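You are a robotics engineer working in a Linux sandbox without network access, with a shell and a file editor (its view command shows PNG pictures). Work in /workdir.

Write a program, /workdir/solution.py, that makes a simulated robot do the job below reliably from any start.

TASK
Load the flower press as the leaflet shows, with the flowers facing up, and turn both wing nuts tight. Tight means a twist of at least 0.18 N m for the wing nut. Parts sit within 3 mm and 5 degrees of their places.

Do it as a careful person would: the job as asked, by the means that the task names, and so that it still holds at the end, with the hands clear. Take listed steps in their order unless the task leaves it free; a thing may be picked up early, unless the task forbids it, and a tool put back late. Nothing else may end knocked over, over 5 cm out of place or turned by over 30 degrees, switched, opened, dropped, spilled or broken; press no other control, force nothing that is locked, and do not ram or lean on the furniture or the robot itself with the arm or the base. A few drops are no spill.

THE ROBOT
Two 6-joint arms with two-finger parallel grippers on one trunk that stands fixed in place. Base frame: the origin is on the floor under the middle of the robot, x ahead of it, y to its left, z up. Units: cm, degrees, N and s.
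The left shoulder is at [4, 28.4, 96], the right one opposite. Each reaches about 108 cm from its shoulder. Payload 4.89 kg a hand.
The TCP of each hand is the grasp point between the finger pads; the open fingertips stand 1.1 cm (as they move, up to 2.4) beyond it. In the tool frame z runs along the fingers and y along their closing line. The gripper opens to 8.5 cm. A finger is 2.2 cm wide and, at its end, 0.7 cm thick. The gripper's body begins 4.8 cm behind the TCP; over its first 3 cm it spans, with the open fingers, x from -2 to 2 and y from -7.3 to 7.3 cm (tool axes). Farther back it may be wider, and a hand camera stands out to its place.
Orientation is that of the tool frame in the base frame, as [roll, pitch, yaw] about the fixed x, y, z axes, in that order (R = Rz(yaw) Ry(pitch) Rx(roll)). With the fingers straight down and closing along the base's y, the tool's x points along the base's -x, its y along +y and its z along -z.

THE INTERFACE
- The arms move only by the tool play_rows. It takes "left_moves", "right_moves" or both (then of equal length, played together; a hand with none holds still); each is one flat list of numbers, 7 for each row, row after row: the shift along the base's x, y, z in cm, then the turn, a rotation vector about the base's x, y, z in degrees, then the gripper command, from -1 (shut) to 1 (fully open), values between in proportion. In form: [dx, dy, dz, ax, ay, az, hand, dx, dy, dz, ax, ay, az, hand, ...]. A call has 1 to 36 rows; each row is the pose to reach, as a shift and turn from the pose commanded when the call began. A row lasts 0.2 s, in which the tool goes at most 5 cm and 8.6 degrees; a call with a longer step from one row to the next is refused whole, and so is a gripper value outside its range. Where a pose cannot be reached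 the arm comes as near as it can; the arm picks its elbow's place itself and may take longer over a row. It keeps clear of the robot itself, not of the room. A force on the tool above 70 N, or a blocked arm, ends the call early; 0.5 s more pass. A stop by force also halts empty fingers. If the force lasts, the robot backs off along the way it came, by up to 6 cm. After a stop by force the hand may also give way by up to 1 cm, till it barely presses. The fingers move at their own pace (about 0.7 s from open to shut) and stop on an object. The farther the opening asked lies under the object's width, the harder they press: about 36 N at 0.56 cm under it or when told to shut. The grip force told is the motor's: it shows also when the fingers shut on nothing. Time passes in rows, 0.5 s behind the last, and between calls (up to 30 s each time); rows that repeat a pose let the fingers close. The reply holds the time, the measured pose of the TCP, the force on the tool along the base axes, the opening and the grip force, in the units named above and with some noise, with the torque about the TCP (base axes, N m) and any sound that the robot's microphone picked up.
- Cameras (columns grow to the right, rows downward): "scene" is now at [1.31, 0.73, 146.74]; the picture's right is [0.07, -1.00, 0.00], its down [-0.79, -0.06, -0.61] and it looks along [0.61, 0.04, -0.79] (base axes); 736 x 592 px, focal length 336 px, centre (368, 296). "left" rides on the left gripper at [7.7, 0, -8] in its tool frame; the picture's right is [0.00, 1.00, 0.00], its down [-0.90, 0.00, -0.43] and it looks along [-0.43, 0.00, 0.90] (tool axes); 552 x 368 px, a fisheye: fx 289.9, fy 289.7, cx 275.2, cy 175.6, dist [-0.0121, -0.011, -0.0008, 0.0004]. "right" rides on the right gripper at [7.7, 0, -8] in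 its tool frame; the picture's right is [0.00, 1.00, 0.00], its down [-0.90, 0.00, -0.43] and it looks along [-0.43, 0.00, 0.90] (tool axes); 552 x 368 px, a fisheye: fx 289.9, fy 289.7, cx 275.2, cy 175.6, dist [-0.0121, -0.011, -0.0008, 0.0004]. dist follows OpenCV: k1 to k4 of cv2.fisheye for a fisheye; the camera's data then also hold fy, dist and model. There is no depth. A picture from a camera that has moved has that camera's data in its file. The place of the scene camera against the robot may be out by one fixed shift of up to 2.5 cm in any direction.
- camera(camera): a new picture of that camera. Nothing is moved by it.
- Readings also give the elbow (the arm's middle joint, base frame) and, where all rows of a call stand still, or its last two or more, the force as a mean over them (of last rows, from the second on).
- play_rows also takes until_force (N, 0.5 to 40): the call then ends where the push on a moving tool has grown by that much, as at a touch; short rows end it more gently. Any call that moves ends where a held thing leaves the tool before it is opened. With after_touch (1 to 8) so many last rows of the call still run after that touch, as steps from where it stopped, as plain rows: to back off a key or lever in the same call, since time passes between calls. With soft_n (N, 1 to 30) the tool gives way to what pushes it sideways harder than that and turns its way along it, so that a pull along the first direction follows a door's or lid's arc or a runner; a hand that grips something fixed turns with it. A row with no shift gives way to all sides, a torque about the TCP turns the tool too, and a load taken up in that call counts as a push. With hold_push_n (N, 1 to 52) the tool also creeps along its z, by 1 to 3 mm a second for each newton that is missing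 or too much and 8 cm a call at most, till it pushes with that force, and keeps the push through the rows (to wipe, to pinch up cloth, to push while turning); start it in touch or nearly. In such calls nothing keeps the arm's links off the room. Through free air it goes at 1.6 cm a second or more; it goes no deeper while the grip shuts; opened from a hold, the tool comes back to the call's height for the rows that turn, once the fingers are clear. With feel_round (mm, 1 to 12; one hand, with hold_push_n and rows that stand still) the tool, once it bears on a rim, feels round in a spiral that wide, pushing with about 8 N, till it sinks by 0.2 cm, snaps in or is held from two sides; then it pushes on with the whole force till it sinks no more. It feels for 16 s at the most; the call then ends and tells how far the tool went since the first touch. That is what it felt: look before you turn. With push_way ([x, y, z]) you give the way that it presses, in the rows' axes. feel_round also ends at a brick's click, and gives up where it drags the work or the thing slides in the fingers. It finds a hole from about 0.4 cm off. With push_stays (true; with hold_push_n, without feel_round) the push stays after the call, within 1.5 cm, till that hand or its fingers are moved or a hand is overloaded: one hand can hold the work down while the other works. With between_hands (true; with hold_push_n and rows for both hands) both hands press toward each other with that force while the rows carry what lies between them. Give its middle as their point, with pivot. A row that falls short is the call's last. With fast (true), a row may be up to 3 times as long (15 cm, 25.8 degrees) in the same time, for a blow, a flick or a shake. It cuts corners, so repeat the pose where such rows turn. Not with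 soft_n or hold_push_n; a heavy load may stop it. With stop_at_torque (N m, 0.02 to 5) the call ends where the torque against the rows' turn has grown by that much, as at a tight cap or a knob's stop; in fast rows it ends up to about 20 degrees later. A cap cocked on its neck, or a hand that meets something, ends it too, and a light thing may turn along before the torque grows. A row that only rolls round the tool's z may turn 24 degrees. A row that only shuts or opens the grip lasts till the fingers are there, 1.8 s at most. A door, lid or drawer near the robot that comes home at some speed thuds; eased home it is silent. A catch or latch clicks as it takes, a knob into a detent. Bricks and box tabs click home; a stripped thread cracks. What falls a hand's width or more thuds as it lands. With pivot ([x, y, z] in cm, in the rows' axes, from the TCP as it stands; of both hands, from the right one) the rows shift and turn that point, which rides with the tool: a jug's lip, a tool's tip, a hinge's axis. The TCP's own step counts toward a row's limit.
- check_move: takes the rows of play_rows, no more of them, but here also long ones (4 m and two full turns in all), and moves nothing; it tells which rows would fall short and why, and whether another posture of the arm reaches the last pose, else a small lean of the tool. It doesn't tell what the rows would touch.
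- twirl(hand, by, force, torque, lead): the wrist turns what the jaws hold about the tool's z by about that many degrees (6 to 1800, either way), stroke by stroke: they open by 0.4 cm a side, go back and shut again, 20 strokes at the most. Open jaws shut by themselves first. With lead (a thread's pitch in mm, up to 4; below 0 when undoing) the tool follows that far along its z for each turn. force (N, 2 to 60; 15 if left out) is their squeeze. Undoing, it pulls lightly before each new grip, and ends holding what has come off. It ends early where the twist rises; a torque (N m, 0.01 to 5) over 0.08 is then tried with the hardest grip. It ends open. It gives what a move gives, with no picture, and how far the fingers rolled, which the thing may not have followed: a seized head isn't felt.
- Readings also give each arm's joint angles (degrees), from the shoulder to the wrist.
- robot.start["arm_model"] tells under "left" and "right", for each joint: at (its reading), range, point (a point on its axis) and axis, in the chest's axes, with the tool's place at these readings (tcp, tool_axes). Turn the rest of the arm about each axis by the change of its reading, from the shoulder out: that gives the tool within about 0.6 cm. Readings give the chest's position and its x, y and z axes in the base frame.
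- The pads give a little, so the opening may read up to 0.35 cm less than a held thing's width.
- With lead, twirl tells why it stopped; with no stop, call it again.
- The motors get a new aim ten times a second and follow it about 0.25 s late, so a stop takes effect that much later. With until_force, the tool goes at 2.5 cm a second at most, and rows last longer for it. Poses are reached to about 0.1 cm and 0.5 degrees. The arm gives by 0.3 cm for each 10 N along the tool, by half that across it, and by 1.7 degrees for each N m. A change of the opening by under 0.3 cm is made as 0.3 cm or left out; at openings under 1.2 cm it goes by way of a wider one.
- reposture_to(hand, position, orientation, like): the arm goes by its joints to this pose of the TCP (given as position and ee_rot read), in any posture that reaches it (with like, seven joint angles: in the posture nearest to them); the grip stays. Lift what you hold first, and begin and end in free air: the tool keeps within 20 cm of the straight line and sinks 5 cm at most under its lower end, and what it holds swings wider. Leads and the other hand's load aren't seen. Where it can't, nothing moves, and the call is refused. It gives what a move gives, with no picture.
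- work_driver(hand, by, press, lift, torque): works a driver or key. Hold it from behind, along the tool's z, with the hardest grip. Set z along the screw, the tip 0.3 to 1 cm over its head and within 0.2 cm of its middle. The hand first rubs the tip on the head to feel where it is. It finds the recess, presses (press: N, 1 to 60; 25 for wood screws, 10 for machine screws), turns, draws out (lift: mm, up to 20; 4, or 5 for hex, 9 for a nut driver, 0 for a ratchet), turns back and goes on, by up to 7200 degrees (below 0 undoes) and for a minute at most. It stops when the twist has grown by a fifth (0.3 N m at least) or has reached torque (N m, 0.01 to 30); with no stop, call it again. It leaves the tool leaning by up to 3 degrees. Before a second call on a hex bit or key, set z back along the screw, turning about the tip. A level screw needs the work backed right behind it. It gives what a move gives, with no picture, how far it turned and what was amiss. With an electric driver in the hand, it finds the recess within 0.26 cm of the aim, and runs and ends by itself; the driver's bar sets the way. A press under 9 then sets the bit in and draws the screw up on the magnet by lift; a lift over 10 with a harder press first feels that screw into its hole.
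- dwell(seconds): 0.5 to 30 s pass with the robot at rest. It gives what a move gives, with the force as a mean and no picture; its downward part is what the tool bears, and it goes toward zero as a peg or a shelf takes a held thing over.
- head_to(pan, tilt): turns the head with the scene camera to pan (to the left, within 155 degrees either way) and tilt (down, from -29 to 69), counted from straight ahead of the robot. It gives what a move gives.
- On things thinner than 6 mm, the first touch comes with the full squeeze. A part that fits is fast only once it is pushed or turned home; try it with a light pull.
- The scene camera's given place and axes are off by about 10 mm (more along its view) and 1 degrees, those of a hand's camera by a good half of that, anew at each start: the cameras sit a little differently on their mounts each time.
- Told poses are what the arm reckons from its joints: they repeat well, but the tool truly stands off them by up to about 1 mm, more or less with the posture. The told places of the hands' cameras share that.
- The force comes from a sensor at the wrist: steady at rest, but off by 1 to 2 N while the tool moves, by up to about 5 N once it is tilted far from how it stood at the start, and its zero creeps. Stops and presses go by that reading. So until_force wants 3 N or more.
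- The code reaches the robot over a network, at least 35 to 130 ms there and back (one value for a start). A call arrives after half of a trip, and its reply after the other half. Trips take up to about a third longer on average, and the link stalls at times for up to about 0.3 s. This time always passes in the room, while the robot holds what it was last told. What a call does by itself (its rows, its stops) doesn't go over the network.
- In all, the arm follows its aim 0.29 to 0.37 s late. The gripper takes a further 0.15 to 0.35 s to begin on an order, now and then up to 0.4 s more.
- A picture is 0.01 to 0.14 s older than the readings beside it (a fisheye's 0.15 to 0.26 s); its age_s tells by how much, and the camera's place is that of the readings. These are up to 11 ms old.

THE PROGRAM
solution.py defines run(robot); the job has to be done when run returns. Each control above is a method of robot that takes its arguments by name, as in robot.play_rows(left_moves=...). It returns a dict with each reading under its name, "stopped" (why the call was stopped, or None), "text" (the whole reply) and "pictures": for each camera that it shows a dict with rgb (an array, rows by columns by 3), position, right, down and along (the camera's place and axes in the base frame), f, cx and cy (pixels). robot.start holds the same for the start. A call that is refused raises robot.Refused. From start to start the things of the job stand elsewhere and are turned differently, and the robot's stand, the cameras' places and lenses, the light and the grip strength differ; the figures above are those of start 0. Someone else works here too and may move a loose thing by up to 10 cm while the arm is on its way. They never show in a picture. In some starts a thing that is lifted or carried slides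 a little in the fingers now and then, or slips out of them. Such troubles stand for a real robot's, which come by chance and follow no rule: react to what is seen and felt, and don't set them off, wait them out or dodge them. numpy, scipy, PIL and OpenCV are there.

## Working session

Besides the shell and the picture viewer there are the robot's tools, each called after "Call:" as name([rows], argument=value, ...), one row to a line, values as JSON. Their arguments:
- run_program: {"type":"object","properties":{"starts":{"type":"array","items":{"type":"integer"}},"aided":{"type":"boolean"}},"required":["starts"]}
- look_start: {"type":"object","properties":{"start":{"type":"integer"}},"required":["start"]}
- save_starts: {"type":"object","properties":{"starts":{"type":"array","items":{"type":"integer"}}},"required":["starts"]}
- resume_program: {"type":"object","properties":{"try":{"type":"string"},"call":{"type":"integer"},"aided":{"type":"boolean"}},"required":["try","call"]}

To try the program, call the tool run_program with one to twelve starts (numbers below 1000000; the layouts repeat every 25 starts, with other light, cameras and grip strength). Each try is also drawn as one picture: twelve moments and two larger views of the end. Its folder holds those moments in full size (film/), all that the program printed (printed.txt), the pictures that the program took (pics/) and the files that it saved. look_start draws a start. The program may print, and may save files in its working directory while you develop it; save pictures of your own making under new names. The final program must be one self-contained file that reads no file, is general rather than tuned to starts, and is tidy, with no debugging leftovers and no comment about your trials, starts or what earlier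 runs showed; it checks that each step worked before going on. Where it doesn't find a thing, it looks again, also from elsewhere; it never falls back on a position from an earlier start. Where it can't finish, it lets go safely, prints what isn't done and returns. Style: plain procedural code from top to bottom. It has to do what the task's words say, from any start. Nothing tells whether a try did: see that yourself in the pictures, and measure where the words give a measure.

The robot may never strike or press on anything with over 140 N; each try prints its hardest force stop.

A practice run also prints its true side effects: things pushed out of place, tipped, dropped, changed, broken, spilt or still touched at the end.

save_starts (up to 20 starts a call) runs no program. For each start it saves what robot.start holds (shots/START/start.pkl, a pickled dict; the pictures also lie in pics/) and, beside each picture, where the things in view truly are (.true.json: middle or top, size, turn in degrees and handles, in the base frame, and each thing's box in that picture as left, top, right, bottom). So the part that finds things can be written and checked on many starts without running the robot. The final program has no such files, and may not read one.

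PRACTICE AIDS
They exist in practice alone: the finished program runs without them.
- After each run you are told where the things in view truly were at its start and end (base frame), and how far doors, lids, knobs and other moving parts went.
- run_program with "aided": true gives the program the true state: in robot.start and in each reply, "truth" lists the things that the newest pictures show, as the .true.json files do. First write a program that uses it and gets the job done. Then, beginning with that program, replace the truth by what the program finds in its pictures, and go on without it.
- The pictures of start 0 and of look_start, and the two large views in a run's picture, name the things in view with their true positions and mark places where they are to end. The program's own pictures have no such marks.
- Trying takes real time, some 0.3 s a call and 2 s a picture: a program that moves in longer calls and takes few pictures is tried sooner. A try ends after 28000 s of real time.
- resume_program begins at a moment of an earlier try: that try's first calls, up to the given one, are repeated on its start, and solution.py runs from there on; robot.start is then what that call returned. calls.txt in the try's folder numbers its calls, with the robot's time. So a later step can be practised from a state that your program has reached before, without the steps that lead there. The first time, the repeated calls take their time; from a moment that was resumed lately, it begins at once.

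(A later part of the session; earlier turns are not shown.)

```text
7 r 2.6  blue(3.9,0.93) plate(3.6,0.98) None!!presspla/31(3.5,0.65) None!!presspla/38(3.4,0.64) None!!presspla/35(3.4,0.40) None!!presspla/24(3.4,0.45) None!!presspla/44(3.3,0.57) None!!presspla/47(3.3,0.45) None!!presspla/41(3.2,0.30) plate!!presspla/32(3.2,0.58) None!!blueflow/5(3.2,0.43) None!!blueflow/14(3.1,0.43) None!!presspla/44(3.1,0.64) plain!!presspla/8(3.1,0.50) None!!blueflow/19(3.0,0.74) None!!presspla/27(3.0,0.48) None!!presspla/29(2.9,0.45) plate!!presspla/33(2.9,0.38) None!!presspla/15(2.9,0.31) None!!presspla/16(2.9,0.57) None!!presspla/44(2.8,0.38) None!!presspla/8(2.8,0.46) None!!presspla/24(2.8,0.33) None!!presspla/25(2.7,0.31) None!!presspla/31(2.7,0.51) None!!presspla/34(2.7,0.35) None!!presspla/12(2.7,0.23) None!!presspla/21(2.7,0.34) None!!presspla/29(2.7,0.29) None!!presspla/35(2.6,0.55) None!!presspla/48(2.6,0.41) None!!presspla/46(2.6,0.45) base!!presspla/0(3.8,0.86) base!!pressbas/2(3.6,0.53) base!!presspla/28(2.9,0.72) base!!presspla/7(2.8,0.67) base!!presspla/11(2.7,0.38) base!!presspla/15(2.7,0.47)
8 l 2.0  yellow(3.7,0.98) plain(3.7,1.00) plain!!pressbas/9(3.0,0.47) None!!plainblo/22(2.8,0.54) plain!!plainblo/7(2.8,0.54) None!!pressbas/24(2.8,0.47) None!!pressbas/12(2.7,0.25) None!!yellowfl/26(2.7,0.46) None!!pressbas/20(2.7,0.31) base(3.8,1.00) base!!pressbas/7(2.6,0.66)
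8 r 2.6  None!!presspla/34(3.7,0.42) None!!presspla/24(3.4,0.48) None!!presspla/44(3.4,0.60) None!!presspla/30(3.3,0.50) blue(3.3,1.00) None!!presspla/43(3.2,0.47) plain!!pressbas/10(3.2,0.60) yellow!!blueflow/15(3.2,0.45) None!!presspla/45(3.1,0.58) None!!presspla/8(3.1,0.51) None!!presspla/40(3.1,0.48) None!!presspla/48(3.1,0.43) None!!presspla/39(3.1,0.42) None!!blueflow/19(3.0,0.66) None!!presspla/24(3.0,0.50) None!!presspla/27(3.0,0.44) None!!presspla/30(3.0,0.67) None!!presspla/34(2.9,0.52) None!!presspla/38(2.9,0.58) None!!presspla/21(2.9,0.27) None!!presspla/43(2.8,0.32) None!!blueflow/8(2.8,0.53) plate!!presspla/2(2.8,0.35) None!!presspla/36(2.8,0.49) None!!blueflow/12(2.8,0.40) None!!presspla/22(2.8,0.60) plate!!presspla/11(2.8,0.34) None!!presspla/29(2.8,0.53) None!!presspla/44(2.7,0.61) None!!presspla/48(2.7,0.48) None!!presspla/21(2.7,0.49) None!!presspla/31(2.7,0.52) None!!presspla/14(2.7,0.24) None!!presspla/37(2.7,0.86) None!!presspla/24(2.7,0.58) None!!presspla/11(2.6,0.35) None!!presspla/16(2.6,0.52) None!!presspla/48(2.6,0.35) base!!presspla/2(3.8,0.82) base!!presspla/30(3.5,0.69) base(3.4,0.98) base!!presspla/8(3.0,0.72) base!!presspla/7(2.7,0.61)
9 l 2.3  plain(3.9,0.98) yellow(3.8,0.99) pink(3.8,1.00) None!!yellowfl/11(3.0,0.46) None!!pressbas/11(3.0,0.47) None!!plainblo/28(2.8,0.49) None!!yellowfl/27(2.8,0.65) None!!pinkflow/33(2.8,0.55) None!!pinkflow/11(2.8,0.35) plate!!plainblo/4(2.7,0.30) None!!pinkflow/29(2.7,0.47) plain!!yellowfl/7(2.7,0.51) plate!!pinkflow/6(2.7,0.58) None!!pressbas/13(2.6,0.51) pink!!pinkflow/10(2.6,0.28) None!!yellowfl/17(2.6,0.62) base(3.9,0.99) base!!plainblo/2(2.7,0.43)
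9 r 2.3  blue(4.0,0.97) plain(3.9,0.98) plate!!plainblo/12(3.5,0.46) plate(3.5,0.94) yellow!!blueflow/16(3.1,0.34) plate!!plainblo/14(2.9,0.46) plate!!plainblo/19(2.9,0.46) plate!!blueflow/25(2.8,0.38) plate!!plainblo/33(2.8,0.35) blue!!blueflow/8(2.8,0.42) plate!!pressbas/4(2.7,0.33) None!!plainblo/18(2.7,0.38) plate!!presspla/10(2.7,0.52) plate!!plainblo/18(2.7,0.57) blue!!blueflow/8(2.6,0.46) None!!presspla/27(2.6,0.36) None!!plainblo/22(2.6,0.38) None!!plainblo/16(2.6,0.33) None!!plainblo/18(2.6,0.39) base(3.3,1.00) base!!plainblo/23(3.3,0.40) base!!plainblo/30(3.1,0.72) base!!plainblo/19(3.1,0.32) base!!plainblo/32(2.9,0.71) base!!plainblo/7(2.7,0.38)
10 l 2.2  plain(3.9,0.97) pink(3.8,1.00) yellow(3.8,0.93) plate!!plainblo/26(3.2,0.73) plain!!plainblo/6(3.0,0.61) plain(2.8,1.00) plate!!plainblo/5(2.7,0.31) pink!!pinkflow/4(2.7,0.55) pink!!pinkflow/8(2.7,0.43) None!!plainblo/22(2.7,0.41) plate!!yellowfl/8(2.7,0.34) None!!yellowfl/26(2.6,0.39) plate!!plainblo/5(2.6,0.24) base!!pinkflow/8(2.8,0.68) base!!plainblo/26(2.7,0.38) base!!pinkflow/4(2.6,0.55)
10 r 2.4  None!!presspla/27(3.7,0.56) None!!presspla/40(3.6,0.53) None!!presspla/29(3.4,0.47) plate(3.4,0.99) plate!!presspla/24(3.4,0.50) None!!presspla/30(3.4,0.45) None!!plainblo/27(3.3,0.49) None!!presspla/28(3.3,0.44) None!!presspla/37(3.2,0.47) None!!presspla/46(3.2,0.54) None!!presspla/45(3.1,0.61) None!!presspla/50(3.1,0.49) plate!!presspla/24(3.1,0.41) None!!presspla/30(3.1,0.58) None!!presspla/8(3.0,0.53) None!!presspla/36(3.0,0.50) None!!presspla/48(3.0,0.36) None!!presspla/31(3.0,0.64) None!!presspla/31(3.0,0.65) blue(2.9,1.00) None!!presspla/47(2.9,0.39) None!!presspla/33(2.9,0.73) None!!presspla/53(2.9,0.50) plain!!presspla/12(2.8,0.50) plain!!blueflow/7(2.8,0.54) None!!presspla/22(2.8,0.57) None!!presspla/24(2.8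,0.30) None!!presspla/23(2.8,0.43) None!!presspla/43(2.8,0.43) None!!presspla/40(2.8,0.45) None!!presspla/15(2.8,0.60) None!!presspla/42(2.7,0.31) None!!presspla/52(2.7,0.50) None!!presspla/36(2.7,0.45) None!!blueflow/5(2.7,0.42) None!!presspla/36(2.7,0.53) plate!!pressbas/3(2.7,0.49) None!!presspla/29(2.6,0.49) None!!presspla/16(2.6,0.26) None!!presspla/40(2.6,0.62) base!!presspla/0(3.8,0.62) base(3.5,0.98) base!!presspla/31(3.3,0.60) base!!presspla/7(2.9,0.67) base!!presspla/8(2.7,0.36)
11 l 2.0  plain(3.9,0.96) yellow(3.9,0.95) plate!!plainblo/21(3.5,0.41) None!!presspla/28(3.3,0.40) None!!presspla/24(3.3,0.77) None!!yellowfl/11(2.9,0.51) plate!!pressbas/29(2.9,0.60) plain!!plainblo/7(2.8,0.60) pink(2.8,1.00) plate!!plainblo/27(2.7,0.54) None!!pressbas/21(2.7,0.39) None!!yellowfl/6(2.6,0.49) plate!!plainblo/14(2.6,0.42) base(3.9,1.00) base!!pressbas/7(2.8,0.70) base!!plainblo/2(2.7,0.38) base!!plainblo/2(2.6,0.30)
11 r 2.5  None!!presspla/33(3.7,0.62) None!!presspla/31(3.7,0.40) None!!presspla/37(3.6,0.77) None!!presspla/50(3.5,0.30) plate!!presspla/25(3.4,0.56) None!!presspla/25(3.4,0.38) plate!!presspla/28(3.3,0.40) None!!presspla/26(3.3,0.43) None!!presspla/45(3.2,0.36) None!!presspla/29(3.2,0.48) None!!presspla/54(3.1,0.43) None!!presspla/42(3.1,0.47) None!!presspla/29(3.0,0.62) plate!!presspla/26(3.0,0.30) None!!presspla/39(3.0,0.38) None!!presspla/46(2.9,0.42) None!!presspla/39(2.9,0.57) None!!presspla/49(2.9,0.47) None!!presspla/35(2.9,0.42) None!!presspla/36(2.8,0.35) None!!presspla/29(2.8,0.37) plate!!presspla/3(2.8,0.67) None!!presspla/27(2.8,0.42) plate!!presspla/31(2.8,0.43) None!!presspla/22(2.7,0.43) None!!presspla/42(2.7,0.47) None!!presspla/41(2.7,0.38) None!!presspla/25(2.7,0.25) None!!presspla/15(2.7,0.27) None!!presspla/35(2.7,0.67) None!!presspla/38(2.7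,0.44) None!!presspla/16(2.7,0.61) None!!presspla/40(2.7,0.48) plate!!presspla/11(2.7,0.40) None!!presspla/25(2.7,0.29) None!!presspla/39(2.6,0.38) base!!presspla/30(3.1,0.46) base!!presspla/1(2.9,0.89) base!!presspla/42(2.7,0.39)
12 l 2.1  yellow(3.8,0.99) plate!!presspla/10(3.1,0.65) None!!yellowfl/27(3.0,0.82) plain!!plainblo/19(2.9,0.36) None!!yellowfl/25(2.8,0.55) None!!yellowfl/29(2.8,0.50) None!!pressbas/28(2.8,0.40) None!!pressbas/19(2.7,0.45) plate!!plainblo/9(2.6,0.60) None!!yellowfl/19(2.6,0.23) None!!pressbas/21(2.6,0.60) plain(2.6,0.99) base(3.7,0.97)
12 r 2.5  None!!presspla/34(3.8,0.57) None!!presspla/24(3.4,0.60) None!!presspla/37(3.3,0.70) None!!presspla/44(3.2,0.57) None!!presspla/47(3.2,0.51) None!!presspla/44(3.2,0.65) None!!presspla/27(3.2,0.53) None!!presspla/43(3.2,0.46) None!!presspla/35(3.2,0.49) None!!presspla/29(3.1,0.49) None!!presspla/28(3.1,0.46) plate(3.0,1.00) None!!presspla/34(3.0,0.53) plain!!presspla/8(3.0,0.52) None!!presspla/23(3.0,0.55) blue(3.0,0.98) None!!presspla/16(3.0,0.43) None!!presspla/40(3.0,0.45) None!!presspla/28(2.9,0.46) None!!blueflow/18(2.9,0.72) None!!presspla/14(2.9,0.55) None!!presspla/39(2.8,0.45) blue!!blueflow/5(2.8,0.55) None!!blueflow/11(2.8,0.45) plate!!pressbas/5(2.8,0.43) None!!presspla/39(2.8,0.43) None!!presspla/45(2.7,0.46) None!!presspla/30(2.7,0.77) None!!blueflow/4(2.7,0.45) None!!presspla/44(2.7,0.63) None!!presspla/35(2.6,0.85) None!!presspla/8(2.6,0.55) None!!presspla/25(2.6,0.47) base!!presspla/1(3.9,0.79) base!!presspla/30(3.3,0.68) base!!presspla/6(3.0,0.72) base!!presspla/13(2.9,0.65) base!!blueflow/6(2.8,0.43) base!!presspla/8(2.7,0.41) base!!pressbas/2(2.6,0.47)
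13 l 2.0  yellow(3.8,0.92) plain(3.1,1.00) None!!yellowfl/26(2.8,0.55) plate!!pressbas/19(2.7,0.26) None!!yellowfl/27(2.7,0.49) None!!pressbas/25(2.7,0.39) None!!plainblo/20(2.7,0.40) plate!!plainblo/9(2.7,0.57) None!!pressbas/13(2.6,0.39) None!!yellowfl/33(2.6,0.49) base(3.8,0.97)
13 r 2.7  None!!presspla/29(3.6,0.48) None!!pressbas/31(3.5,0.52) None!!plainblo/27(3.4,0.58) None!!presspla/51(3.4,0.54) None!!presspla/37(3.4,0.47) None!!presspla/38(3.3,0.50) None!!presspla/41(3.2,0.43) None!!presspla/32(3.2,0.60) None!!presspla/32(3.2,0.57) None!!presspla/49(3.2,0.54) None!!presspla/44(3.2,0.53) plate!!presspla/24(3.1,0.45) None!!presspla/30(3.1,0.49) None!!presspla/44(3.1,0.44) None!!presspla/39(3.1,0.42) None!!presspla/27(3.1,0.54) None!!presspla/42(3.0,0.39) plate!!presspla/46(3.0,0.56) plate!!presspla/23(3.0,0.37) plate!!presspla/31(3.0,0.55) None!!presspla/53(2.9,0.48) None!!presspla/49(2.9,0.42) None!!plainblo/21(2.9,0.49) plain!!blueflow/1(2.9,0.98) None!!presspla/29(2.9,0.52) None!!presspla/33(2.9,0.54) None!!presspla/19(2.9,0.29) None!!presspla/6(2.8,0.64) None!!presspla/5(2.8,0.65) None!!presspla/37(2.7,0.53) None!!presspla/27(2.7,0.36) None!!presspla/39(2.7,0.49) plate!!presspla/48(2.7,0.53) None!!presspla/57(2.7,0.41) None!!presspla/35(2.7,0.62) None!!presspla/28(2.7,0.40) None!!presspla/4(2.7,0.64) None!!presspla/16(2.7,0.32) None!!presspla/34(2.7,0.44) None!!presspla/31(2.7,0.48) None!!plainblo/10(2.7,0.32) None!!presspla/24(2.6,0.49) plate!!presspla/11(2.6,0.38) None!!blueflow/6(2.6,0.71) None!!blueflow/6(2.6,0.67) None!!presspla/41(2.6,0.61) None!!presspla/44(2.6,0.40) None!!presspla/42(2.6,0.53) None!!presspla/11(2.6,0.49) base!!presspla/30(3.7,0.62) base!!presspla/11(3.4,0.44) base!!presspla/8(2.8,0.50) base!!blueflow/4(2.7,0.66) base!!presspla/7(2.6,0.44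)
14 l 1.9  plain(3.9,0.96) pink(3.8,0.99) yellow(3.8,0.90) None!!yellowfl/6(3.6,0.60) None!!pinkflow/13(2.8,0.41) pink!!pinkflow/4(2.7,0.45) None!!pinkflow/35(2.7,0.49) None!!pinkflow/39(2.7,0.55) None!!pressbas/9(2.7,0.42) base(3.9,0.97) base!!pinkflow/9(2.8,0.69)
14 r 2.4  blue(4.0,0.96) plain(3.9,0.96) blue!!plainblo/11(3.7,0.64) plate!!plainblo/13(3.5,0.42) blue!!blueflow/8(3.5,0.48) None!!plainblo/16(3.3,0.43) plate!!plainblo/29(3.3,0.44) plate(3.3,0.97) yellow!!blueflow/15(3.3,0.39) plain!!plainblo/7(3.0,0.54) plate!!plainblo/15(2.9,0.58) plate!!plainblo/12(2.9,0.45) plate!!plainblo/33(2.9,0.37) None!!blueflow/19(2.9,0.48) blue!!blueflow/7(2.8,0.40) plate!!pressbas/10(2.8,0.47) blue!!plainblo/16(2.8,0.39) None!!plainblo/19(2.8,0.43) None!!blueflow/23(2.8,0.39) plate!!pressbas/17(2.7,0.48) plain!!pressbas/22(2.7,0.53) None!!presspla/24(2.7,0.48) plate!!pressbas/16(2.6,0.34) None!!presspla/25(2.6,0.38) plate!!plainblo/18(2.6,0.36) base!!plainblo/8(3.0,0.51) base!!plainblo/20(2.9,0.54) base!!blueflow/3(2.8,0.47) base!!plainblo/27(2.8,0.46) base(2.7,0.97) base!!presspla/1(2.7,0.77)
```

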